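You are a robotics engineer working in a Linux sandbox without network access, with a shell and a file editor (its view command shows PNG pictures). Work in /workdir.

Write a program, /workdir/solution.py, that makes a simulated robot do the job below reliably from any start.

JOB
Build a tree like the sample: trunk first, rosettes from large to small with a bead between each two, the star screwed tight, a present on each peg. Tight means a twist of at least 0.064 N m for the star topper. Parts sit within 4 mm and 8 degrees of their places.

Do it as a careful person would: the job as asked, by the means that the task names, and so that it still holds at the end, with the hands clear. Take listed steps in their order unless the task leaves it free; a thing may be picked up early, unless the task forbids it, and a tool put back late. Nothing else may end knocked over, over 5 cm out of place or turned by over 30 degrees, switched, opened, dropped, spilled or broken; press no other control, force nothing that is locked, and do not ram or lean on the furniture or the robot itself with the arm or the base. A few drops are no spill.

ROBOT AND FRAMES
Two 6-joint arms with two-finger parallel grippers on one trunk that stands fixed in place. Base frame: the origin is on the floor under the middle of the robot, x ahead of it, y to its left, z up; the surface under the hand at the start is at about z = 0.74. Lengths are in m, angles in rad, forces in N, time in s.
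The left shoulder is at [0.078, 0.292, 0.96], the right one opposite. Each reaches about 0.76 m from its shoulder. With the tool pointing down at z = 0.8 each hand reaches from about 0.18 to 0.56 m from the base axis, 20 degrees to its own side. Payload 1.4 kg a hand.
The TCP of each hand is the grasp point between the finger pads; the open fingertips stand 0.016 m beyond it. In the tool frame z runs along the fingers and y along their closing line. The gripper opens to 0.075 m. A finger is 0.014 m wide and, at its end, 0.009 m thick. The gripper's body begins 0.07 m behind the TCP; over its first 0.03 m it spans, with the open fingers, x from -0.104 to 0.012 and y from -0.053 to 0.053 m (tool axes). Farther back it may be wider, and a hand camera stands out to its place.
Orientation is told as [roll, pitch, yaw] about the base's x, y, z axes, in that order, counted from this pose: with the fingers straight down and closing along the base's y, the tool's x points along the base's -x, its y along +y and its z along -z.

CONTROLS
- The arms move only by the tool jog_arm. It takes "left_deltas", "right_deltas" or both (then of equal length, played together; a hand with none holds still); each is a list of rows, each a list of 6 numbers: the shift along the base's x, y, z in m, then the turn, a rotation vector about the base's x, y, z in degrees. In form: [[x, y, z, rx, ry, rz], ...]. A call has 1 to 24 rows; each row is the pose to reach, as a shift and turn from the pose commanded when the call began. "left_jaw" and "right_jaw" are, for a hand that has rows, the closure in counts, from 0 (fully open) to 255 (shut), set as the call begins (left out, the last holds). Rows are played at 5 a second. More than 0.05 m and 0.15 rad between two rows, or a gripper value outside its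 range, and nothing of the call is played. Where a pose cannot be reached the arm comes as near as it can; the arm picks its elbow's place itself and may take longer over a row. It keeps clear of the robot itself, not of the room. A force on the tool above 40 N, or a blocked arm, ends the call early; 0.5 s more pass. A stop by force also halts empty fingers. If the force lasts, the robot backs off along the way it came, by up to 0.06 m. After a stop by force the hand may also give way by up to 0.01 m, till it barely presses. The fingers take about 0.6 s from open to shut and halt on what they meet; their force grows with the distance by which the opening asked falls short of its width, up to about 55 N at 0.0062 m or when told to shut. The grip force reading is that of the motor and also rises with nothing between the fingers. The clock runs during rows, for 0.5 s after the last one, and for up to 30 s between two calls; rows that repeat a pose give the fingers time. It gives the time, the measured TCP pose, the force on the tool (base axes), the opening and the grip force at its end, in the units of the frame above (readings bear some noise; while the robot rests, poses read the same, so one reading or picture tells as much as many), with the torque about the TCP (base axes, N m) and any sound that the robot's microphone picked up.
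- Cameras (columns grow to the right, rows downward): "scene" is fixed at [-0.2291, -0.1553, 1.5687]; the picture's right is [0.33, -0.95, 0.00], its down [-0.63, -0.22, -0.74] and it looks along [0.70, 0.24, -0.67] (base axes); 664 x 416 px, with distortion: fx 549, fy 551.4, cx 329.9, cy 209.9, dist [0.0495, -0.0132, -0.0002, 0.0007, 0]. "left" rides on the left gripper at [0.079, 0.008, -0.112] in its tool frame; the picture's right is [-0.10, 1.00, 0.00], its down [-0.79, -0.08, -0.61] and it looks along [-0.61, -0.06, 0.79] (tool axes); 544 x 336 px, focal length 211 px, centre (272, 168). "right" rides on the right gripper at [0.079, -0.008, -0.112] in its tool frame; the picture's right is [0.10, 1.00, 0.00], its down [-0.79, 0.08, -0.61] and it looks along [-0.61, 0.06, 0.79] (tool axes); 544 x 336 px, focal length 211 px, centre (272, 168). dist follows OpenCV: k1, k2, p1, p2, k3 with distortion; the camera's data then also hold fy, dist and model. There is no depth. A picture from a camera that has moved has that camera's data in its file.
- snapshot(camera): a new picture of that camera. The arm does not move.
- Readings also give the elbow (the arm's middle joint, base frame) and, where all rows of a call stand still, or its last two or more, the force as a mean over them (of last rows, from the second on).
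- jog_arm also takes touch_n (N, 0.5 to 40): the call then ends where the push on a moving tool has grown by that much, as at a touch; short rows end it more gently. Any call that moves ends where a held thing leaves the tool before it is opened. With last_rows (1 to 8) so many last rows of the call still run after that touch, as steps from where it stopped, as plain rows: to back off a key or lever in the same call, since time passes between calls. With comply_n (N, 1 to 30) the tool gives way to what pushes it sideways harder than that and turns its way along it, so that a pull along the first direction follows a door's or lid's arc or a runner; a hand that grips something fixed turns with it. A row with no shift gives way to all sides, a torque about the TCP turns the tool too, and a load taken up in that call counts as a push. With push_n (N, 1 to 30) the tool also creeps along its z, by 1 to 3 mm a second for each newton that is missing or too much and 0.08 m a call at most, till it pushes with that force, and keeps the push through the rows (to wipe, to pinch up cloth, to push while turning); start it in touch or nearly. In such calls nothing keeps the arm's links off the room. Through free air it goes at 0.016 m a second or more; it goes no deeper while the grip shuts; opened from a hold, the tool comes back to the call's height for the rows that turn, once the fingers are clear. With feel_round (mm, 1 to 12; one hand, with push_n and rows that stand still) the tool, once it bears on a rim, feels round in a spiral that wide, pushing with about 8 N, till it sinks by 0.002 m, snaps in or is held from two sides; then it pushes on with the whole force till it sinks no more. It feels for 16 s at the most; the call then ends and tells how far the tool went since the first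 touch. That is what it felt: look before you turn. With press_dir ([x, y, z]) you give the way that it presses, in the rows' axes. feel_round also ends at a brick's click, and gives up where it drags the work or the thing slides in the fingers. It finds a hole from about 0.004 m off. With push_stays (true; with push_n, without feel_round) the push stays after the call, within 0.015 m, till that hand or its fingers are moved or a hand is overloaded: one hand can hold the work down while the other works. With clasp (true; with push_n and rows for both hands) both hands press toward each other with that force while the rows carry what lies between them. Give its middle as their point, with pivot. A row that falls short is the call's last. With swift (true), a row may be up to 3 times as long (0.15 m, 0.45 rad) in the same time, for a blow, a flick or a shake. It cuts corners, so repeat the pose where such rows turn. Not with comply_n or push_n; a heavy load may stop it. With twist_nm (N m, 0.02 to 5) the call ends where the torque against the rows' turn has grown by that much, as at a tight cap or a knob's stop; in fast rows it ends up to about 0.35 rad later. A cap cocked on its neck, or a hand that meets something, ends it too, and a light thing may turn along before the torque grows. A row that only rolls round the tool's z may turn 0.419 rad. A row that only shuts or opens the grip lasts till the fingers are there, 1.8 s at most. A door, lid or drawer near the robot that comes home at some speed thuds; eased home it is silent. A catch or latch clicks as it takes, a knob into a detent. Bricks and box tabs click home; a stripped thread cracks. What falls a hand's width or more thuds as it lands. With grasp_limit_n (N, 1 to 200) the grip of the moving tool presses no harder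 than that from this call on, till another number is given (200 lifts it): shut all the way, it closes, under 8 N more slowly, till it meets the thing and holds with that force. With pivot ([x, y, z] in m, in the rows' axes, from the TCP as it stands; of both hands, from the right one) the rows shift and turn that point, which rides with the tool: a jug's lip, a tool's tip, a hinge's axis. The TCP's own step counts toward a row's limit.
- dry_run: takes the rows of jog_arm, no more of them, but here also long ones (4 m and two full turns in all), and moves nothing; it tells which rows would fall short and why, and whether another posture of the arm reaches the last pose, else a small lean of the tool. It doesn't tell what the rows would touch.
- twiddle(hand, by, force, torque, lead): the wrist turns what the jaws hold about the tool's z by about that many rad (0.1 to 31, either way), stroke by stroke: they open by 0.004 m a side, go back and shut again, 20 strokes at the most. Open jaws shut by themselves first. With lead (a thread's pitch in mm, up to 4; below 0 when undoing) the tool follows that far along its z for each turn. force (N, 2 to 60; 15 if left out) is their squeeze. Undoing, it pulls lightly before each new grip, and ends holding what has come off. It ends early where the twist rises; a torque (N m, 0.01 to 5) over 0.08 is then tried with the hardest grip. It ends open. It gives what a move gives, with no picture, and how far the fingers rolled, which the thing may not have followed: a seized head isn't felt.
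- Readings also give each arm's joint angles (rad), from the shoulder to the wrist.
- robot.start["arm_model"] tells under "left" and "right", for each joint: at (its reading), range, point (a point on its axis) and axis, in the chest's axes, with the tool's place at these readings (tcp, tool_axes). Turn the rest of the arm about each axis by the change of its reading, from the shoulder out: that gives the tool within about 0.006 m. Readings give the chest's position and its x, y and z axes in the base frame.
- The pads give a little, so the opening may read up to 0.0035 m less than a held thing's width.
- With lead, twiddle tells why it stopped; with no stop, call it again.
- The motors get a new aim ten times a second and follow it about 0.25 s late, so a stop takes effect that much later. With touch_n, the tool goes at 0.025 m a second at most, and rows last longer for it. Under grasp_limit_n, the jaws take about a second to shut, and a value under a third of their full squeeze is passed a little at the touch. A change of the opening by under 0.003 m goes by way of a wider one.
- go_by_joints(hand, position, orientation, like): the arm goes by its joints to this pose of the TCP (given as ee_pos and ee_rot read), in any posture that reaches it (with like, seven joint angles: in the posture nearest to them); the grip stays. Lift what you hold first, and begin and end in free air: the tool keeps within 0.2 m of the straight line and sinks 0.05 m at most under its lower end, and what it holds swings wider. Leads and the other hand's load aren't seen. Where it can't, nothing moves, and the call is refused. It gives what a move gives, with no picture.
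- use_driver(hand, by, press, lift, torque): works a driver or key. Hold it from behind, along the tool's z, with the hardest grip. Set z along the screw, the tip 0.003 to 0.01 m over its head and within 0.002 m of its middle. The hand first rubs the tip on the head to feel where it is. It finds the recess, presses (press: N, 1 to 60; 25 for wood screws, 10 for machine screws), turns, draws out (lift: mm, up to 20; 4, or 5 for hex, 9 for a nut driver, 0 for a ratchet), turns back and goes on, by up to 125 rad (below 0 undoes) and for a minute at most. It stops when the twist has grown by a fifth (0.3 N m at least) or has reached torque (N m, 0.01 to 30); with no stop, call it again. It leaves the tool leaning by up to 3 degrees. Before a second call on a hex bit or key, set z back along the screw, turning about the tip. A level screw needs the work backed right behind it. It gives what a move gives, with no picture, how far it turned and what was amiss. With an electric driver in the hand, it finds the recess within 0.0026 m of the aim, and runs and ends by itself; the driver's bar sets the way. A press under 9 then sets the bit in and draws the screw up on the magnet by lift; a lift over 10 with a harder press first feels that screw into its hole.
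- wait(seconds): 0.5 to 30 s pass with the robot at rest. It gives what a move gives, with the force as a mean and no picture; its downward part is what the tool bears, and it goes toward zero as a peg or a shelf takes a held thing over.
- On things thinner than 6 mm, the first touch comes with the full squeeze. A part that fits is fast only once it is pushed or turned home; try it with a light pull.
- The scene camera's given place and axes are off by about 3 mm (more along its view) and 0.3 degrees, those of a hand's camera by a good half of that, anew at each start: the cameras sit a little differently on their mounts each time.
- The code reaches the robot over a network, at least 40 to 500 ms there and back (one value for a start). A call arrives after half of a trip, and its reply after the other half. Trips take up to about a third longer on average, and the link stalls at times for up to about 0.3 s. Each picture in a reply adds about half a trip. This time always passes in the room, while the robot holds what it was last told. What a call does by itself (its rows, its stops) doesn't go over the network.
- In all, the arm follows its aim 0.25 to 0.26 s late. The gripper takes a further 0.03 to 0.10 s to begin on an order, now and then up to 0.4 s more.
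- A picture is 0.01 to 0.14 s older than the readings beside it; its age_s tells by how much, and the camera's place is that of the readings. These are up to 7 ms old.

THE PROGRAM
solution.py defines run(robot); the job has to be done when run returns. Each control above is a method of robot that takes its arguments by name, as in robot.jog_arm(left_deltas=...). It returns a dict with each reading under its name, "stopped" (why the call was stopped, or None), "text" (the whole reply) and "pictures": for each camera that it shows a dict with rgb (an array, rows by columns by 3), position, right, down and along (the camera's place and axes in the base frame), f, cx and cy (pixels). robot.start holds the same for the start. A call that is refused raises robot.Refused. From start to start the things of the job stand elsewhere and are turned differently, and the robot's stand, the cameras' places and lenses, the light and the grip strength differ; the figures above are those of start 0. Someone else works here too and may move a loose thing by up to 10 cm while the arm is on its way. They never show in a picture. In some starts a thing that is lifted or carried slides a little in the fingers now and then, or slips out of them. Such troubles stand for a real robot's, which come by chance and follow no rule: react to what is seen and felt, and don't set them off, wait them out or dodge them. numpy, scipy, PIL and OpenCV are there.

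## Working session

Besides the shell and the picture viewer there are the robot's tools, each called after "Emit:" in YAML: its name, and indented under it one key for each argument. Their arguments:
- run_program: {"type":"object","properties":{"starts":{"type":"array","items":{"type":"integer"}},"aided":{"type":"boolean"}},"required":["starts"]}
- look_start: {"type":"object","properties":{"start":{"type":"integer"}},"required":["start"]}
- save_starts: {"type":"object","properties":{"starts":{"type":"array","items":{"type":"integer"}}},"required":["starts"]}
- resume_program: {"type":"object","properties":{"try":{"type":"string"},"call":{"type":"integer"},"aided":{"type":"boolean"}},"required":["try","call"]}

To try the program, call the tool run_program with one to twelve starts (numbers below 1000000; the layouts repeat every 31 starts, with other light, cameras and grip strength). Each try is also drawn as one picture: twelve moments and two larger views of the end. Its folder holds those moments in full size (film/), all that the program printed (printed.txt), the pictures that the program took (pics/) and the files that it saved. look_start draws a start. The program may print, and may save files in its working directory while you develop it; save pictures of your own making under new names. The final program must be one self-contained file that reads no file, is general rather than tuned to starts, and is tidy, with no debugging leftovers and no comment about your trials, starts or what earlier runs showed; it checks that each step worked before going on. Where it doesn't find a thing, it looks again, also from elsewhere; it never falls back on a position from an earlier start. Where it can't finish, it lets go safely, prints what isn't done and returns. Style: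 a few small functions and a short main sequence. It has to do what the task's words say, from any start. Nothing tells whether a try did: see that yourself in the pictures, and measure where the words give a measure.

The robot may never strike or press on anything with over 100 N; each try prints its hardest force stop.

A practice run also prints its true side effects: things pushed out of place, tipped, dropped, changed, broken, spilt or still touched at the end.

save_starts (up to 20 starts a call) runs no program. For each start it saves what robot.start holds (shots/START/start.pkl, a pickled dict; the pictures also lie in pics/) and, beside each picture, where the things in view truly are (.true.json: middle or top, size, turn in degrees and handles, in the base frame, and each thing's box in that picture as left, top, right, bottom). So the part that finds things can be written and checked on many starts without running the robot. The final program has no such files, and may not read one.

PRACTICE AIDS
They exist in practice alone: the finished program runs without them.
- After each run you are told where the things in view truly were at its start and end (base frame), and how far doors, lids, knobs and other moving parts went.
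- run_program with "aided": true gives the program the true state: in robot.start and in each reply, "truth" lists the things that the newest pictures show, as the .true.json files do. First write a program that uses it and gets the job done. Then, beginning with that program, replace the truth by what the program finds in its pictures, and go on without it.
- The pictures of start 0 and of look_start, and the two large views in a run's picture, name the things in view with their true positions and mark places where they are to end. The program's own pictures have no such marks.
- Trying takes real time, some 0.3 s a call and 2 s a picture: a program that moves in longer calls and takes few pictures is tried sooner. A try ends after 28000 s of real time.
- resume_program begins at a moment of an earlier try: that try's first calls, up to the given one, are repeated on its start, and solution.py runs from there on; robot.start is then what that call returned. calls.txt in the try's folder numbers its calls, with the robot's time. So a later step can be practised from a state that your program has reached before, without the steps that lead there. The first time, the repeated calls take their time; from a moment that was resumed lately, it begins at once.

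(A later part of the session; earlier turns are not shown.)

Emit:
run_program:
  starts: [191,222,253,217,220,221,224,225,227,228,232,234]
  aided: true

```text
start 191: the program ran to its end; ended at 1600 s after 838 calls; force stops 0; side effects: none; picture: runs/032_start191/film.png
truly, at the start (base frame, m): tree stand middle [0.612, 0.012, 0.868], turned -86.0 degrees; tree trunk middle [0.499, -0.105, 0.754], turned -95.0 degrees; paper rosette middle [0.706, 0.245, 0.749], turned -105.0 degrees; spacer bead middle [0.482, 0.154, 0.748], turned 16.0 degrees; paper rosette middle [0.723, -0.218, 0.749], turned -67.0 degrees; spacer bead middle [0.486, 0.084, 0.748], turned -90.0 degrees; paper rosette middle [0.521, 0.372, 0.749], turned -147.0 degrees; spacer bead middle [0.505, -0.04, 0.748], turned -180.0 degrees; paper rosette middle [0.561, -0.317, 0.749], turned -113.0 degrees; spacer bead middle [0.466, 0.036, 0.748], turned -102.0 degrees; paper rosette middle [0.5, 0.245, 0.749], turned -89.0 degrees; spacer bead middle [0.432, -0.052, 0.748], turned -86.0 degrees; paper rosette middle [0.474, -0.186, 0.749], turned -112.0 degrees; round present middle [0.722, 0.055, 0.755], turned -88.0 degrees; round present middle [0.729, -0.005, 0.755], turned -100.0 degrees; star topper middle [0.447, -0.359, 0.774], turned 51.0 degrees
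truly, at the end (base frame, m): tree stand middle [0.612, 0.014, 0.868], turned -93.0 degrees; paper rosette middle [0.612, 0.014, 0.797], turned -138.0 degrees; paper rosette middle [0.612, 0.013, 0.832], turned -47.0 degrees; spacer bead middle [0.612, 0.013, 0.919], turned -103.0 degrees; paper rosette middle [0.612, 0.013, 0.867], turned 168.0 degrees; paper rosette middle [0.612, 0.013, 0.902], turned -57.0 degrees; spacer bead middle [0.612, 0.014, 0.954], turned -102.0 degrees; paper rosette middle [0.612, 0.014, 0.936], turned -110.0 degrees; paper rosette middle [0.612, 0.014, 0.971], turned -102.0 degrees; round present middle [0.607, -0.074, 0.775], turned -37.0 degrees; round present middle [0.817, 0.027, 0.755], turned -116.0 degrees; star topper middle [0.612, 0.014, 1.019], turned 23.0 degrees
T: the present is not where it was.
T: no hand can get at the part.
T: no hand can get at the part.
T: no hand can get at the part.
T: no hand can get at the part.
T: no hand can get at the part.
T: no hand can get at the part.
T: no hand can get at the part.
T: no hand can get at the part.
T: no hand can get at the part.
T: no hand can get at the part.
Not done: the second present

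start 222: the program ran to its end; ended at 2064 s after 1226 calls; force stops 0; side effects: none; picture: runs/032_start222/film.png
truly, at the start (base frame, m): tree stand middle [0.612, 0.012, 0.868], turned -86.0 degrees; tree trunk middle [0.499, -0.105, 0.754], turned -95.0 degrees; paper rosette middle [0.706, 0.245, 0.749], turned -105.0 degrees; spacer bead middle [0.482, 0.154, 0.748], turned 16.0 degrees; paper rosette middle [0.723, -0.218, 0.749], turned -67.0 degrees; spacer bead middle [0.486, 0.084, 0.748], turned -90.0 degrees; paper rosette middle [0.521, 0.372, 0.749], turned -147.0 degrees; spacer bead middle [0.505, -0.04, 0.748], turned -180.0 degrees; paper rosette middle [0.561, -0.317, 0.749], turned -113.0 degrees; spacer bead middle [0.466, 0.036, 0.748], turned -102.0 degrees; paper rosette middle [0.5, 0.245, 0.749], turned -89.0 degrees; spacer bead middle [0.432, -0.052, 0.748], turned -86.0 degrees; paper rosette middle [0.474, -0.186, 0.749], turned -112.0 degrees; round present middle [0.722, 0.055, 0.755], turned -88.0 degrees; round present middle [0.729, -0.005, 0.755], turned -100.0 degrees; star topper middle [0.447, -0.359, 0.774], turned 51.0 degrees
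truly, at the end (base frame, m): tree stand middle [0.618, 0.017, 0.868], turned -95.0 degrees; paper rosette middle [0.618, 0.017, 0.797], turned -127.0 degrees; paper rosette middle [0.618, 0.017, 0.832], turned -50.0 degrees; spacer bead middle [0.619, 0.017, 0.919], turned -93.0 degrees; paper rosette middle [0.618, 0.017, 0.867], turned 167.0 degrees; paper rosette middle [0.619, 0.017, 0.902], turned -59.0 degrees; spacer bead middle [0.618, 0.018, 0.954], turned -105.0 degrees; paper rosette middle [0.619, 0.018, 0.936], turned -118.0 degrees; paper rosette middle [0.618, 0.018, 0.971], turned -105.0 degrees; round present middle [0.609, -0.07, 0.775], turned -38.0 degrees; round present middle [0.731, -0.004, 0.755], turned -100.0 degrees; star topper middle [0.618, 0.017, 1.019], turned 22.0 degrees
T: the hand does not get down to the present.
T: the hand does not get down to the present.
T: the hand does not get down to the present.
T: no hand can get at the part.
T: no hand can get at the part.
T: the hand does not get down to the present.
T: no hand can get at the part.
T: no hand can get at the part.
T: the part is not to be seen.
T: no hand can get at the part.
T: no hand can get at the part.
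T: the part is not to be seen.
T: no hand can get at the part.
T: no hand can get at the part.
T: the part is not to be seen.
T: no hand can get at the part.
Not done: the second present

start 253: the program ran to its end; ended at 1830 s after 935 calls; force stops 0; side effects: none; picture: runs/032_start253/film.png
truly, at the start (base frame, m): tree stand middle [0.612, 0.012, 0.868], turned -86.0 degrees; tree trunk middle [0.499, -0.105, 0.754], turned -95.0 degrees; paper rosette middle [0.706, 0.245, 0.749], turned -105.0 degrees; spacer bead middle [0.482, 0.154, 0.748], turned 16.0 degrees; paper rosette middle [0.723, -0.218, 0.749], turned -67.0 degrees; spacer bead middle [0.486, 0.084, 0.748], turned -90.0 degrees; paper rosette middle [0.521, 0.372, 0.749], turned -147.0 degrees; spacer bead middle [0.505, -0.04, 0.748], turned -180.0 degrees; paper rosette middle [0.561, -0.317, 0.749], turned -113.0 degrees; spacer bead middle [0.466, 0.036, 0.748], turned -102.0 degrees; paper rosette middle [0.5, 0.245, 0.749], turned -89.0 degrees; spacer bead middle [0.432, -0.052, 0.748], turned -86.0 degrees; paper rosette middle [0.474, -0.186, 0.749], turned -112.0 degrees; round present middle [0.722, 0.055, 0.755], turned -88.0 degrees; round present middle [0.729, -0.005, 0.755], turned -100.0 degrees; star topper middle [0.447, -0.359, 0.774], turned 51.0 degrees
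truly, at the end (base frame, m): tree stand middle [0.617, 0.016, 0.868], turned -91.0 degrees; paper rosette middle [0.617, 0.016, 0.797], turned -122.0 degrees; paper rosette middle [0.616, 0.016, 0.832], turned -31.0 degrees; spacer bead middle [0.617, 0.015, 0.919], turned -87.0 degrees; paper rosette middle [0.617, 0.016, 0.867], turned 171.0 degrees; paper rosette middle [0.617, 0.016, 0.902], turned -55.0 degrees; spacer bead middle [0.617, 0.016, 0.954], turned -100.0 degrees; paper rosette middle [0.617, 0.016, 0.936], turned -112.0 degrees; paper rosette middle [0.617, 0.016, 0.971], turned -100.0 degrees; round present middle [0.788, 0.038, 0.755], turned -103.0 degrees; round present middle [0.616, -0.072, 0.775], turned -66.0 degrees; star topper middle [0.617, 0.016, 1.019], turned 25.0 degrees
T: the present is not where it was.
T: the hand does not get down to the present.
T: the hand does not get down to the present.
T: no hand can get at the part.
T: no hand can get at the part.
T: no hand can get at the part.
T: no hand can get at the part.
T: no hand can get at the part.
T: no hand can get at the part.
T: no hand can get at the part.
T: no hand can get at the part.
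T: no hand can get at the part.
T: no hand can get at the part.
Not done: the second present

start 217: the program ran to its end; ended at 1028 s after 640 calls; force stops 0; side effects: none; picture: runs/032_start217/film.png
truly, at the start (base frame, m): tree stand middle [0.489, 0.07, 0.868], turned -88.0 degrees; tree trunk middle [0.362, -0.124, 0.754], turned -62.0 degrees; paper rosette middle [0.59, 0.304, 0.749], turned -72.0 degrees; spacer bead middle [0.469, 0.258, 0.748], turned -96.0 degrees; paper rosette middle [0.642, -0.086, 0.749], turned -96.0 degrees; spacer bead middle [0.356, 0.189, 0.748], turned 107.0 degrees; paper rosette middle [0.47, 0.486, 0.749], turned -123.0 degrees; spacer bead middle [0.342, 0.093, 0.748], turned -99.0 degrees; paper rosette middle [0.536, -0.283, 0.749], turned 65.0 degrees; spacer bead middle [0.446, -0.079, 0.748], turned -61.0 degrees; paper rosette middle [0.382, 0.267, 0.749], turned -103.0 degrees; spacer bead middle [0.331, 0.013, 0.748], turned -93.0 degrees; paper rosette middle [0.487, -0.167, 0.749], turned -94.0 degrees; round present middle [0.61, 0.146, 0.755], turned -51.0 degrees; round present middle [0.637, 0.041, 0.755], turned 43.0 degrees; star topper middle [0.634, -0.286, 0.774], turned 124.0 degrees
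truly, at the end (base frame, m): tree stand middle [0.489, 0.07, 0.868], turned -88.0 degrees; tree trunk middle [0.49, 0.07, 0.774], turned -72.0 degrees; paper rosette middle [0.49, 0.07, 0.797], turned -105.0 degrees; paper rosette middle [0.49, 0.07, 0.832], turned -71.0 degrees; spacer bead middle [0.407, 0.139, 0.75], turned 100.0 degrees; paper rosette middle [0.46, 0.213, 0.761], turned -160.0 degrees; spacer bead middle [0.49, 0.07, 0.85], turned -96.0 degrees; paper rosette middle [0.536, -0.283, 0.749], turned 65.0 degrees; spacer bead middle [0.469, 0.048, 0.805], turned -54.0 degrees; paper rosette middle [0.382, 0.267, 0.749], turned -103.0 degrees; spacer bead middle [0.331, 0.013, 0.748], turned -93.0 degrees; paper rosette middle [0.487, -0.167, 0.749], turned -94.0 degrees; round present middle [0.61, 0.146, 0.755], turned -51.0 degrees; round present middle [0.637, 0.041, 0.755], turned 43.0 degrees; star topper middle [0.634, -0.286, 0.774], turned 124.0 degrees; elf thigh middle [0.377, -0.595, 0.758], turned -90.0 degrees
T: the hand does not get down to the rosette.
T: the hand does not get down to the rosette.
T: the left arm stopped: stopped in row 3 (left hand): the held thing left the tool; the commanded pose is now the measured one.
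Not done: the rosette (104 mm), the bead (22 mm), the rosette (86 mm), the bead (22 mm), the rosette (68 mm), the bead (22 mm), the rosette (52 mm), screwing the star tight, finding the pegs, the first present, the second present

start 220: the program ran to its end; ended at 251 s after 141 calls; force stops 0; side effects: none; picture: runs/032_start220/film.png
truly, at the start (base frame, m): tree stand middle [0.512, 0.064, 0.868], turned -89.0 degrees; tree trunk middle [0.404, -0.089, 0.754], turned -60.0 degrees; paper rosette middle [0.693, 0.282, 0.749], turned -89.0 degrees; spacer bead middle [0.389, 0.191, 0.748], turned -88.0 degrees; paper rosette middle [0.606, -0.146, 0.749], turned -93.0 degrees; spacer bead middle [0.491, 0.226, 0.748], turned -88.0 degrees; paper rosette middle [0.458, 0.428, 0.749], turned -72.0 degrees; spacer bead middle [0.395, 0.119, 0.748], turned -102.0 degrees; paper rosette middle [0.614, -0.282, 0.749], turned 74.0 degrees; spacer bead middle [0.387, 0.071, 0.748], turned -96.0 degrees; paper rosette middle [0.554, 0.29, 0.749], turned -91.0 degrees; spacer bead middle [0.392, -0.014, 0.748], turned -105.0 degrees; paper rosette middle [0.5, -0.135, 0.749], turned -90.0 degrees; round present middle [0.56, 0.211, 0.755], turned -121.0 degrees; round present middle [0.614, -0.016, 0.755], turned -42.0 degrees; star topper middle [0.427, -0.156, 0.774], turned -23.0 degrees
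truly, at the end (base frame, m): tree stand middle [0.512, 0.064, 0.868], turned -89.0 degrees; tree trunk middle [0.467, 0.028, 0.774], turned -43.0 degrees; paper rosette middle [0.693, 0.282, 0.749], turned -89.0 degrees; spacer bead middle [0.389, 0.191, 0.748], turned -88.0 degrees; paper rosette middle [0.606, -0.146, 0.749], turned -93.0 degrees; spacer bead middle [0.491, 0.226, 0.748], turned -88.0 degrees; paper rosette middle [0.458, 0.428, 0.749], turned -72.0 degrees; spacer bead middle [0.395, 0.119, 0.748], turned -102.0 degrees; paper rosette middle [0.614, -0.282, 0.749], turned 74.0 degrees; spacer bead middle [0.387, 0.071, 0.748], turned -96.0 degrees; paper rosette middle [0.554, 0.29, 0.749], turned -91.0 degrees; spacer bead middle [0.392, -0.014, 0.748], turned -105.0 degrees; paper rosette middle [0.5, -0.135, 0.749], turned -90.0 degrees; round present middle [0.56, 0.211, 0.755], turned -121.0 degrees; round present middle [0.614, -0.016, 0.755], turned -42.0 degrees; star topper middle [0.427, -0.156, 0.774], turned -23.0 degrees
T: the part is not to be seen.
T: the part is not to be seen.
T: the part is not to be seen.
Not done: the trunk (30 mm), the rosette (140 mm), the bead (22 mm), the rosette (122 mm), the bead (22 mm), the rosette (104 mm), the bead (22 mm), the rosette (86 mm), the bead (22 mm), the rosette (68 mm), the bead (22 mm), the rosette (52 mm), screwing the star tight, finding the pegs, the first present, the second present

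start 221: the program ran to its end; ended at 268 s after 141 calls; force stops 0; side effects: none; picture: runs/032_start221/film.png
truly, at the start (base frame, m): tree stand middle [0.465, -0.079, 0.868], turned -83.0 degrees; tree trunk middle [0.343, -0.229, 0.754], turned -97.0 degrees; paper rosette middle [0.652, 0.093, 0.749], turned -56.0 degrees; spacer bead middle [0.407, 0.131, 0.748], turned -90.0 degrees; paper rosette middle [0.605, -0.324, 0.749], turned -104.0 degrees; spacer bead middle [0.358, 0.02, 0.748], turned -61.0 degrees; paper rosette middle [0.476, 0.283, 0.749], turned 129.0 degrees; spacer bead middle [0.362, -0.076, 0.748], turned -87.0 degrees; paper rosette middle [0.379, -0.397, 0.749], turned -120.0 degrees; spacer bead middle [0.355, -0.034, 0.748], turned -67.0 degrees; paper rosette middle [0.485, 0.151, 0.749], turned 73.0 degrees; spacer bead middle [0.337, -0.148, 0.748], turned -90.0 degrees; paper rosette middle [0.468, -0.244, 0.749], turned -86.0 degrees; round present middle [0.584, -0.058, 0.755], turned -115.0 degrees; round present middle [0.601, -0.193, 0.755], turned -17.0 degrees; star topper middle [0.403, -0.516, 0.774], turned 53.0 degrees
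truly, at the end (base frame, m): tree stand middle [0.465, -0.079, 0.868], turned -83.0 degrees; tree trunk middle [0.43, -0.083, 0.774], turned -78.0 degrees; paper rosette middle [0.652, 0.093, 0.749], turned -56.0 degrees; spacer bead middle [0.407, 0.131, 0.748], turned -90.0 degrees; paper rosette middle [0.605, -0.324, 0.749], turned -104.0 degrees; spacer bead middle [0.358, 0.02, 0.748], turned -61.0 degrees; paper rosette middle [0.476, 0.283, 0.749], turned 129.0 degrees; spacer bead middle [0.362, -0.076, 0.748], turned -87.0 degrees; paper rosette middle [0.379, -0.397, 0.749], turned -120.0 degrees; spacer bead middle [0.355, -0.034, 0.748], turned -67.0 degrees; paper rosette middle [0.485, 0.151, 0.749], turned 73.0 degrees; spacer bead middle [0.337, -0.148, 0.748], turned -90.0 degrees; paper rosette middle [0.387, -0.267, 0.749], turned -87.0 degrees; round present middle [0.584, -0.058, 0.755], turned -115.0 degrees; round present middle [0.601, -0.193, 0.755], turned -17.0 degrees; star topper middle [0.403, -0.516, 0.774], turned 53.0 degrees
T: the part is not to be seen.
T: the part is not to be seen.
T: the part is not to be seen.
Not done: the trunk (30 mm), the rosette (140 mm), the bead (22 mm), the rosette (122 mm), the bead (22 mm), the rosette (104 mm), the bead (22 mm), the rosette (86 mm), the bead (22 mm), the rosette (68 mm), the bead (22 mm), the rosette (52 mm), screwing the star tight, finding the pegs, the first present, the second present

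start 224: the program ran to its end; ended at 247 s after 141 calls; force stops 0; side effects: none; picture: runs/032_start224/film.png
truly, at the start (base frame, m): tree stand middle [0.468, 0.079, 0.868], turned -89.0 degrees; tree trunk middle [0.367, -0.138, 0.754], turned -59.0 degrees; paper rosette middle [0.638, 0.249, 0.749], turned -106.0 degrees; spacer bead middle [0.327, 0.229, 0.748], turned -76.0 degrees; paper rosette middle [0.573, -0.118, 0.749], turned -83.0 degrees; spacer bead middle [0.369, 0.171, 0.748], turned -45.0 degrees; paper rosette middle [0.519, 0.417, 0.749], turned -13.0 degrees; spacer bead middle [0.371, 0.115, 0.748], turned -94.0 degrees; paper rosette middle [0.504, -0.323, 0.749], turned -88.0 degrees; spacer bead middle [0.338, 0.021, 0.748], turned -88.0 degrees; paper rosette middle [0.477, 0.263, 0.749], turned -87.0 degrees; spacer bead middle [0.332, -0.068, 0.748], turned -78.0 degrees; paper rosette middle [0.441, -0.098, 0.749], turned -81.0 degrees; round present middle [0.572, 0.117, 0.755], turned -54.0 degrees; round present middle [0.652, 0.127, 0.755], turned 53.0 degrees; star topper middle [0.352, -0.297, 0.774], turned -22.0 degrees
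truly, at the end (base frame, m): tree stand middle [0.468, 0.079, 0.868], turned -89.0 degrees; tree trunk middle [0.371, -0.095, 0.754], turned -10.0 degrees; paper rosette middle [0.638, 0.249, 0.749], turned -106.0 degrees; spacer bead middle [0.327, 0.229, 0.748], turned -76.0 degrees; paper rosette middle [0.573, -0.118, 0.749], turned -83.0 degrees; spacer bead middle [0.369, 0.171, 0.748], turned -45.0 degrees; paper rosette middle [0.519, 0.417, 0.749], turned -13.0 degrees; spacer bead middle [0.371, 0.115, 0.748], turned -94.0 degrees; paper rosette middle [0.504, -0.323, 0.749], turned -88.0 degrees; spacer bead middle [0.338, 0.021, 0.748], turned -88.0 degrees; paper rosette middle [0.477, 0.263, 0.749], turned -87.0 degrees; spacer bead middle [0.332, -0.068, 0.748], turned -78.0 degrees; paper rosette middle [0.441, -0.098, 0.749], turned -81.0 degrees; round present middle [0.572, 0.117, 0.755], turned -54.0 degrees; round present middle [0.652, 0.127, 0.755], turned 53.0 degrees; star topper middle [0.352, -0.297, 0.774], turned -22.0 degrees
T: the part is not to be seen.
T: the part is not to be seen.
T: the part is not to be seen.
Not done: the trunk (30 mm), the rosette (140 mm), the bead (22 mm), the rosette (122 mm), the bead (22 mm), the rosette (104 mm), the bead (22 mm), the rosette (86 mm), the bead (22 mm), the rosette (68 mm), the bead (22 mm), the rosette (52 mm), screwing the star tight, finding the pegs, the first present, the second present

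start 225: the program ran to its end; ended at 503 s after 257 calls; force stops 0; side effects: none; picture: runs/032_start225/film.png
truly, at the start (base frame, m): tree stand middle [0.519, -0.103, 0.868], turned -90.0 degrees; tree trunk middle [0.406, -0.237, 0.754], turned 120.0 degrees; paper rosette middle [0.644, 0.149, 0.749], turned -87.0 degrees; spacer bead middle [0.414, 0.054, 0.748], turned -92.0 degrees; paper rosette middle [0.653, -0.3, 0.749], turned -86.0 degrees; spacer bead middle [0.487, 0.044, 0.748], turned -71.0 degrees; paper rosette middle [0.442, 0.285, 0.749], turned -25.0 degrees; spacer bead middle [0.397, -0.051, 0.748], turned 18.0 degrees; paper rosette middle [0.503, -0.479, 0.749], turned -117.0 degrees; spacer bead middle [0.382, -0.13, 0.748], turned -102.0 degrees; paper rosette middle [0.454, 0.129, 0.749], turned -73.0 degrees; spacer bead middle [0.428, -0.107, 0.748], turned -85.0 degrees; paper rosette middle [0.544, -0.275, 0.749], turned -94.0 degrees; round present middle [0.648, -0.04, 0.755], turned 151.0 degrees; round present middle [0.637, -0.142, 0.755], turned -115.0 degrees; star topper middle [0.639, -0.444, 0.774], turned 142.0 degrees
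truly, at the end (base frame, m): tree stand middle [0.519, -0.103, 0.868], turned -90.0 degrees; tree trunk middle [0.519, -0.103, 0.774], turned 135.0 degrees; paper rosette middle [0.513, 0.026, 0.771], turned -111.0 degrees; spacer bead middle [0.414, 0.054, 0.748], turned -92.0 degrees; paper rosette middle [0.653, -0.3, 0.749], turned -86.0 degrees; paper rosette middle [0.442, 0.285, 0.749], turned -25.0 degrees; spacer bead middle [0.397, -0.051, 0.748], turned 18.0 degrees; paper rosette middle [0.503, -0.479, 0.749], turned -117.0 degrees; spacer bead middle [0.382, -0.13, 0.748], turned -102.0 degrees; paper rosette middle [0.454, 0.129, 0.749], turned -73.0 degrees; spacer bead middle [0.428, -0.107, 0.748], turned -85.0 degrees; paper rosette middle [0.544, -0.275, 0.749], turned -94.0 degrees; round present middle [0.648, -0.04, 0.755], turned 151.0 degrees; round present middle [0.637, -0.142, 0.755], turned -115.0 degrees; star topper middle [0.639, -0.444, 0.774], turned 142.0 degrees
T: the part is not to be seen.
T: the part is not to be seen.
T: the part is not to be seen.
Not done: the rosette (140 mm), the bead (22 mm), the rosette (122 mm), the bead (22 mm), the rosette (104 mm), the bead (22 mm), the rosette (86 mm), the bead (22 mm), the rosette (68 mm), the bead (22 mm), the rosette (52 mm), screwing the star tight, finding the pegs, the first present, the second present

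start 227: the program ran to its end; ended at 693 s after 379 calls; force stops 0; side effects: none; picture: runs/032_start227/film.png
truly, at the start (base frame, m): tree stand middle [0.41, -0.07, 0.868], turned -91.0 degrees; tree trunk middle [0.305, -0.304, 0.754], turned -86.0 degrees; paper rosette middle [0.602, 0.131, 0.749], turned -96.0 degrees; spacer bead middle [0.337, 0.114, 0.748], turned -66.0 degrees; paper rosette middle [0.529, -0.3, 0.749], turned -80.0 degrees; spacer bead middle [0.288, 0.011, 0.748], turned -107.0 degrees; paper rosette middle [0.421, 0.285, 0.749], turned -113.0 degrees; spacer bead middle [0.285, -0.039, 0.748], turned 44.0 degrees; paper rosette middle [0.52, -0.465, 0.749], turned -97.0 degrees; spacer bead middle [0.285, -0.1, 0.748], turned -82.0 degrees; paper rosette middle [0.442, 0.106, 0.749], turned -100.0 degrees; spacer bead middle [0.318, -0.189, 0.748], turned -78.0 degrees; paper rosette middle [0.39, -0.253, 0.749], turned -122.0 degrees; round present middle [0.582, -0.077, 0.755], turned -55.0 degrees; round present middle [0.557, -0.176, 0.755], turned -98.0 degrees; star topper middle [0.319, -0.364, 0.774], turned -110.0 degrees
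truly, at the end (base frame, m): tree stand middle [0.41, -0.07, 0.868], turned -91.0 degrees; paper rosette middle [0.411, -0.07, 0.797], turned -116.0 degrees; spacer bead middle [0.411, -0.07, 0.815], turned -79.0 degrees; paper rosette middle [0.439, -0.209, 0.767], turned -62.0 degrees; spacer bead middle [0.288, 0.011, 0.748], turned -107.0 degrees; paper rosette middle [0.421, 0.285, 0.749], turned -113.0 degrees; spacer bead middle [0.285, -0.039, 0.748], turned 44.0 degrees; paper rosette middle [0.52, -0.465, 0.749], turned -97.0 degrees; spacer bead middle [0.279, 0.064, 0.748], turned -68.0 degrees; paper rosette middle [0.442, 0.106, 0.749], turned -100.0 degrees; spacer bead middle [0.318, -0.189, 0.748], turned -78.0 degrees; paper rosette middle [0.39, -0.253, 0.749], turned -122.0 degrees; round present middle [0.582, -0.077, 0.755], turned -55.0 degrees; round present middle [0.557, -0.176, 0.755], turned -98.0 degrees; star topper middle [0.319, -0.364, 0.774], turned -110.0 degrees
T: the part is not to be seen.
T: the part is not to be seen.
T: the part is not to be seen.
Not done: the rosette (122 mm), the bead (22 mm), the rosette (104 mm), the bead (22 mm), the rosette (86 mm), the bead (22 mm), the rosette (68 mm), the bead (22 mm), the rosette (52 mm), screwing the star tight, finding the pegs, the first present, the second present

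start 228: the program ran to its end; ended at 459 s after 281 calls; force stops 0; side effects: none; picture: runs/032_start228/film.png
truly, at the start (base frame, m): tree stand middle [0.505, -0.12, 0.868], turned -89.0 degrees; tree trunk middle [0.349, -0.268, 0.754], turned -115.0 degrees; paper rosette middle [0.579, 0.093, 0.749], turned -78.0 degrees; spacer bead middle [0.33, 0.041, 0.748], turned -90.0 degrees; paper rosette middle [0.607, -0.321, 0.749], turned -101.0 degrees; spacer bead middle [0.407, -0.017, 0.748], turned -119.0 degrees; paper rosette middle [0.458, 0.267, 0.749], turned -103.0 degrees; spacer bead middle [0.409, -0.126, 0.748], turned -90.0 degrees; paper rosette middle [0.411, -0.399, 0.749], turned 13.0 degrees; spacer bead middle [0.339, -0.046, 0.748], turned -126.0 degrees; paper rosette middle [0.438, 0.086, 0.749], turned -78.0 degrees; spacer bead middle [0.345, -0.141, 0.748], turned -91.0 degrees; paper rosette middle [0.439, -0.289, 0.749], turned -68.0 degrees; round present middle [0.672, -0.108, 0.755], turned 20.0 degrees; round present middle [0.607, -0.053, 0.755], turned -121.0 degrees; star topper middle [0.566, -0.47, 0.774], turned 57.0 degrees
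truly, at the end (base frame, m): tree stand middle [0.506, -0.12, 0.868], turned -89.0 degrees; tree trunk middle [0.506, -0.12, 0.774], turned -90.0 degrees; paper rosette middle [0.501, 0.033, 0.766], turned -87.0 degrees; spacer bead middle [0.33, 0.041, 0.748], turned -90.0 degrees; paper rosette middle [0.607, -0.321, 0.749], turned -101.0 degrees; spacer bead middle [0.407, -0.017, 0.748], turned -119.0 degrees; paper rosette middle [0.458, 0.267, 0.749], turned -103.0 degrees; spacer bead middle [0.409, -0.126, 0.748], turned -90.0 degrees; paper rosette middle [0.411, -0.399, 0.749], turned 13.0 degrees; spacer bead middle [0.339, -0.046, 0.748], turned -126.0 degrees; paper rosette middle [0.426, 0.098, 0.749], turned -87.0 degrees; spacer bead middle [0.345, -0.141, 0.748], turned -91.0 degrees; paper rosette middle [0.439, -0.289, 0.749], turned -68.0 degrees; round present middle [0.672, -0.108, 0.755], turned 20.0 degrees; round present middle [0.607, -0.053, 0.755], turned -121.0 degrees; star topper middle [0.566, -0.47, 0.774], turned 57.0 degrees
T: the part is not to be seen.
T: the hand does not get down to the rosette.
T: the rosette is not where it was.
Not done: the rosette (140 mm), the bead (22 mm), the rosette (122 mm), the bead (22 mm), the rosette (104 mm), the bead (22 mm), the rosette (86 mm), the bead (22 mm), the rosette (68 mm), the bead (22 mm), the rosette (52 mm), screwing the star tight, finding the pegs, the first present, the second present

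start 232: the program ran to its end; ended at 273 s after 141 calls; force stops 0; side effects: none; picture: runs/032_start232/film.png
truly, at the start (base frame, m): tree stand middle [0.47, -0.049, 0.868], turned -79.0 degrees; tree trunk middle [0.35, -0.248, 0.754], turned -118.0 degrees; paper rosette middle [0.64, 0.204, 0.749], turned -75.0 degrees; spacer bead middle [0.344, 0.105, 0.748], turned -106.0 degrees; paper rosette middle [0.594, -0.283, 0.749], turned -92.0 degrees; spacer bead middle [0.341, 0.038, 0.748], turned -75.0 degrees; paper rosette middle [0.471, 0.298, 0.749], turned -97.0 degrees; spacer bead middle [0.36, -0.011, 0.748], turned -127.0 degrees; paper rosette middle [0.509, -0.42, 0.749], turned -116.0 degrees; spacer bead middle [0.326, -0.055, 0.748], turned -93.0 degrees; paper rosette middle [0.453, 0.134, 0.749], turned 111.0 degrees; spacer bead middle [0.365, -0.106, 0.748], turned -87.0 degrees; paper rosette middle [0.462, -0.232, 0.749], turned -106.0 degrees; round present middle [0.641, 0.048, 0.755], turned -106.0 degrees; round present middle [0.617, -0.139, 0.755], turned -85.0 degrees; star topper middle [0.373, -0.431, 0.774], turned 44.0 degrees
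truly, at the end (base frame, m): tree stand middle [0.47, -0.049, 0.868], turned -79.0 degrees; tree trunk middle [0.445, -0.055, 0.774], turned -99.0 degrees; paper rosette middle [0.64, 0.204, 0.749], turned -75.0 degrees; spacer bead middle [0.344, 0.105, 0.748], turned -106.0 degrees; paper rosette middle [0.594, -0.283, 0.749], turned -92.0 degrees; spacer bead middle [0.341, 0.038, 0.748], turned -75.0 degrees; paper rosette middle [0.471, 0.298, 0.749], turned -97.0 degrees; spacer bead middle [0.36, -0.011, 0.748], turned -127.0 degrees; paper rosette middle [0.509, -0.42, 0.749], turned -116.0 degrees; spacer bead middle [0.326, -0.055, 0.748], turned -93.0 degrees; paper rosette middle [0.453, 0.134, 0.749], turned 111.0 degrees; spacer bead middle [0.365, -0.106, 0.748], turned -87.0 degrees; paper rosette middle [0.462, -0.232, 0.749], turned -106.0 degrees; round present middle [0.641, 0.048, 0.755], turned -106.0 degrees; round present middle [0.617, -0.139, 0.755], turned -85.0 degrees; star topper middle [0.373, -0.431, 0.774], turned 44.0 degrees
T: the part is not to be seen.
T: the part is not to be seen.
T: the part is not to be seen.
Not done: the trunk (30 mm), the rosette (140 mm), the bead (22 mm), the rosette (122 mm), the bead (22 mm), the rosette (104 mm), the bead (22 mm), the rosette (86 mm), the bead (22 mm), the rosette (68 mm), the bead (22 mm), the rosette (52 mm), screwing the star tight, finding the pegs, the first present, the second present

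start 234: the program ran to its end; ended at 254 s after 141 calls; force stops 0; side effects: none; picture: runs/032_start234/film.png
truly, at the start (base frame, m): tree stand middle [0.471, -0.073, 0.868], turned -96.0 degrees; tree trunk middle [0.377, -0.234, 0.754], turned -95.0 degrees; paper rosette middle [0.668, 0.098, 0.749], turned -117.0 degrees; spacer bead middle [0.342, 0.053, 0.748], turned -83.0 degrees; paper rosette middle [0.616, -0.337, 0.749], turned -95.0 degrees; spacer bead middle [0.365, -0.004, 0.748], turned -92.0 degrees; paper rosette middle [0.484, 0.31, 0.749], turned -54.0 degrees; spacer bead middle [0.361, -0.059, 0.748], turned -105.0 degrees; paper rosette middle [0.407, -0.435, 0.749], turned -118.0 degrees; spacer bead middle [0.365, -0.126, 0.748], turned -91.0 degrees; paper rosette middle [0.428, 0.119, 0.749], turned -59.0 degrees; spacer bead middle [0.37, -0.169, 0.748], turned -91.0 degrees; paper rosette middle [0.487, -0.259, 0.749], turned -71.0 degrees; round present middle [0.629, -0.059, 0.755], turned -91.0 degrees; round present middle [0.657, -0.143, 0.755], turned -95.0 degrees; star topper middle [0.359, -0.309, 0.774], turned -19.0 degrees
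truly, at the end (base frame, m): tree stand middle [0.471, -0.073, 0.868], turned -96.0 degrees; tree trunk middle [0.411, -0.138, 0.774], turned -83.0 degrees; paper rosette middle [0.668, 0.098, 0.749], turned -117.0 degrees; spacer bead middle [0.342, 0.053, 0.748], turned -83.0 degrees; paper rosette middle [0.616, -0.337, 0.749], turned -95.0 degrees; spacer bead middle [0.365, -0.004, 0.748], turned -92.0 degrees; paper rosette middle [0.484, 0.31, 0.749], turned -54.0 degrees; spacer bead middle [0.361, -0.059, 0.748], turned -105.0 degrees; paper rosette middle [0.407, -0.435, 0.749], turned -118.0 degrees; spacer bead middle [0.365, -0.126, 0.748], turned -91.0 degrees; paper rosette middle [0.428, 0.119, 0.749], turned -59.0 degrees; spacer bead middle [0.37, -0.169, 0.748], turned -91.0 degrees; paper rosette middle [0.487, -0.259, 0.749], turned -71.0 degrees; round present middle [0.629, -0.059, 0.755], turned -91.0 degrees; round present middle [0.657, -0.143, 0.755], turned -95.0 degrees; star topper middle [0.359, -0.309, 0.774], turned -19.0 degrees
T: the part is not to be seen.
T: the part is not to be seen.
T: the part is not to be seen.
Not done: the trunk (30 mm), the rosette (140 mm), the bead (22 mm), the rosette (122 mm), the bead (22 mm), the rosette (104 mm), the bead (22 mm), the rosette (86 mm), the bead (22 mm), the rosette (68 mm), the bead (22 mm), the rosette (52 mm), screwing the star tight, finding the pegs, the first present, the second present
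```

```bash
cd /workdir && ls && wc -l src/*.py && ls runs | tail -20
```

```text
__pycache__
dev
pics
runs
shots
solution.py
src
src_017
src_018
src_019
src_021
src_029
src_030
src_031
src_032
src_ctx3
start0
  310 src/p1_geom.py
  238 src/p2_pic.py
  236 src/p3_map.py
  189 src/p4_rig.py
  677 src/p5_job.py
 1650 total
031_start206
031_start207
031_start209
031_start211
031_start213
031_start216
031_start222
031_start223
032_start191
032_start217
032_start220
032_start221
032_start222
032_start224
032_start225
032_start227
032_start228
032_start232
032_start234
032_start253
```

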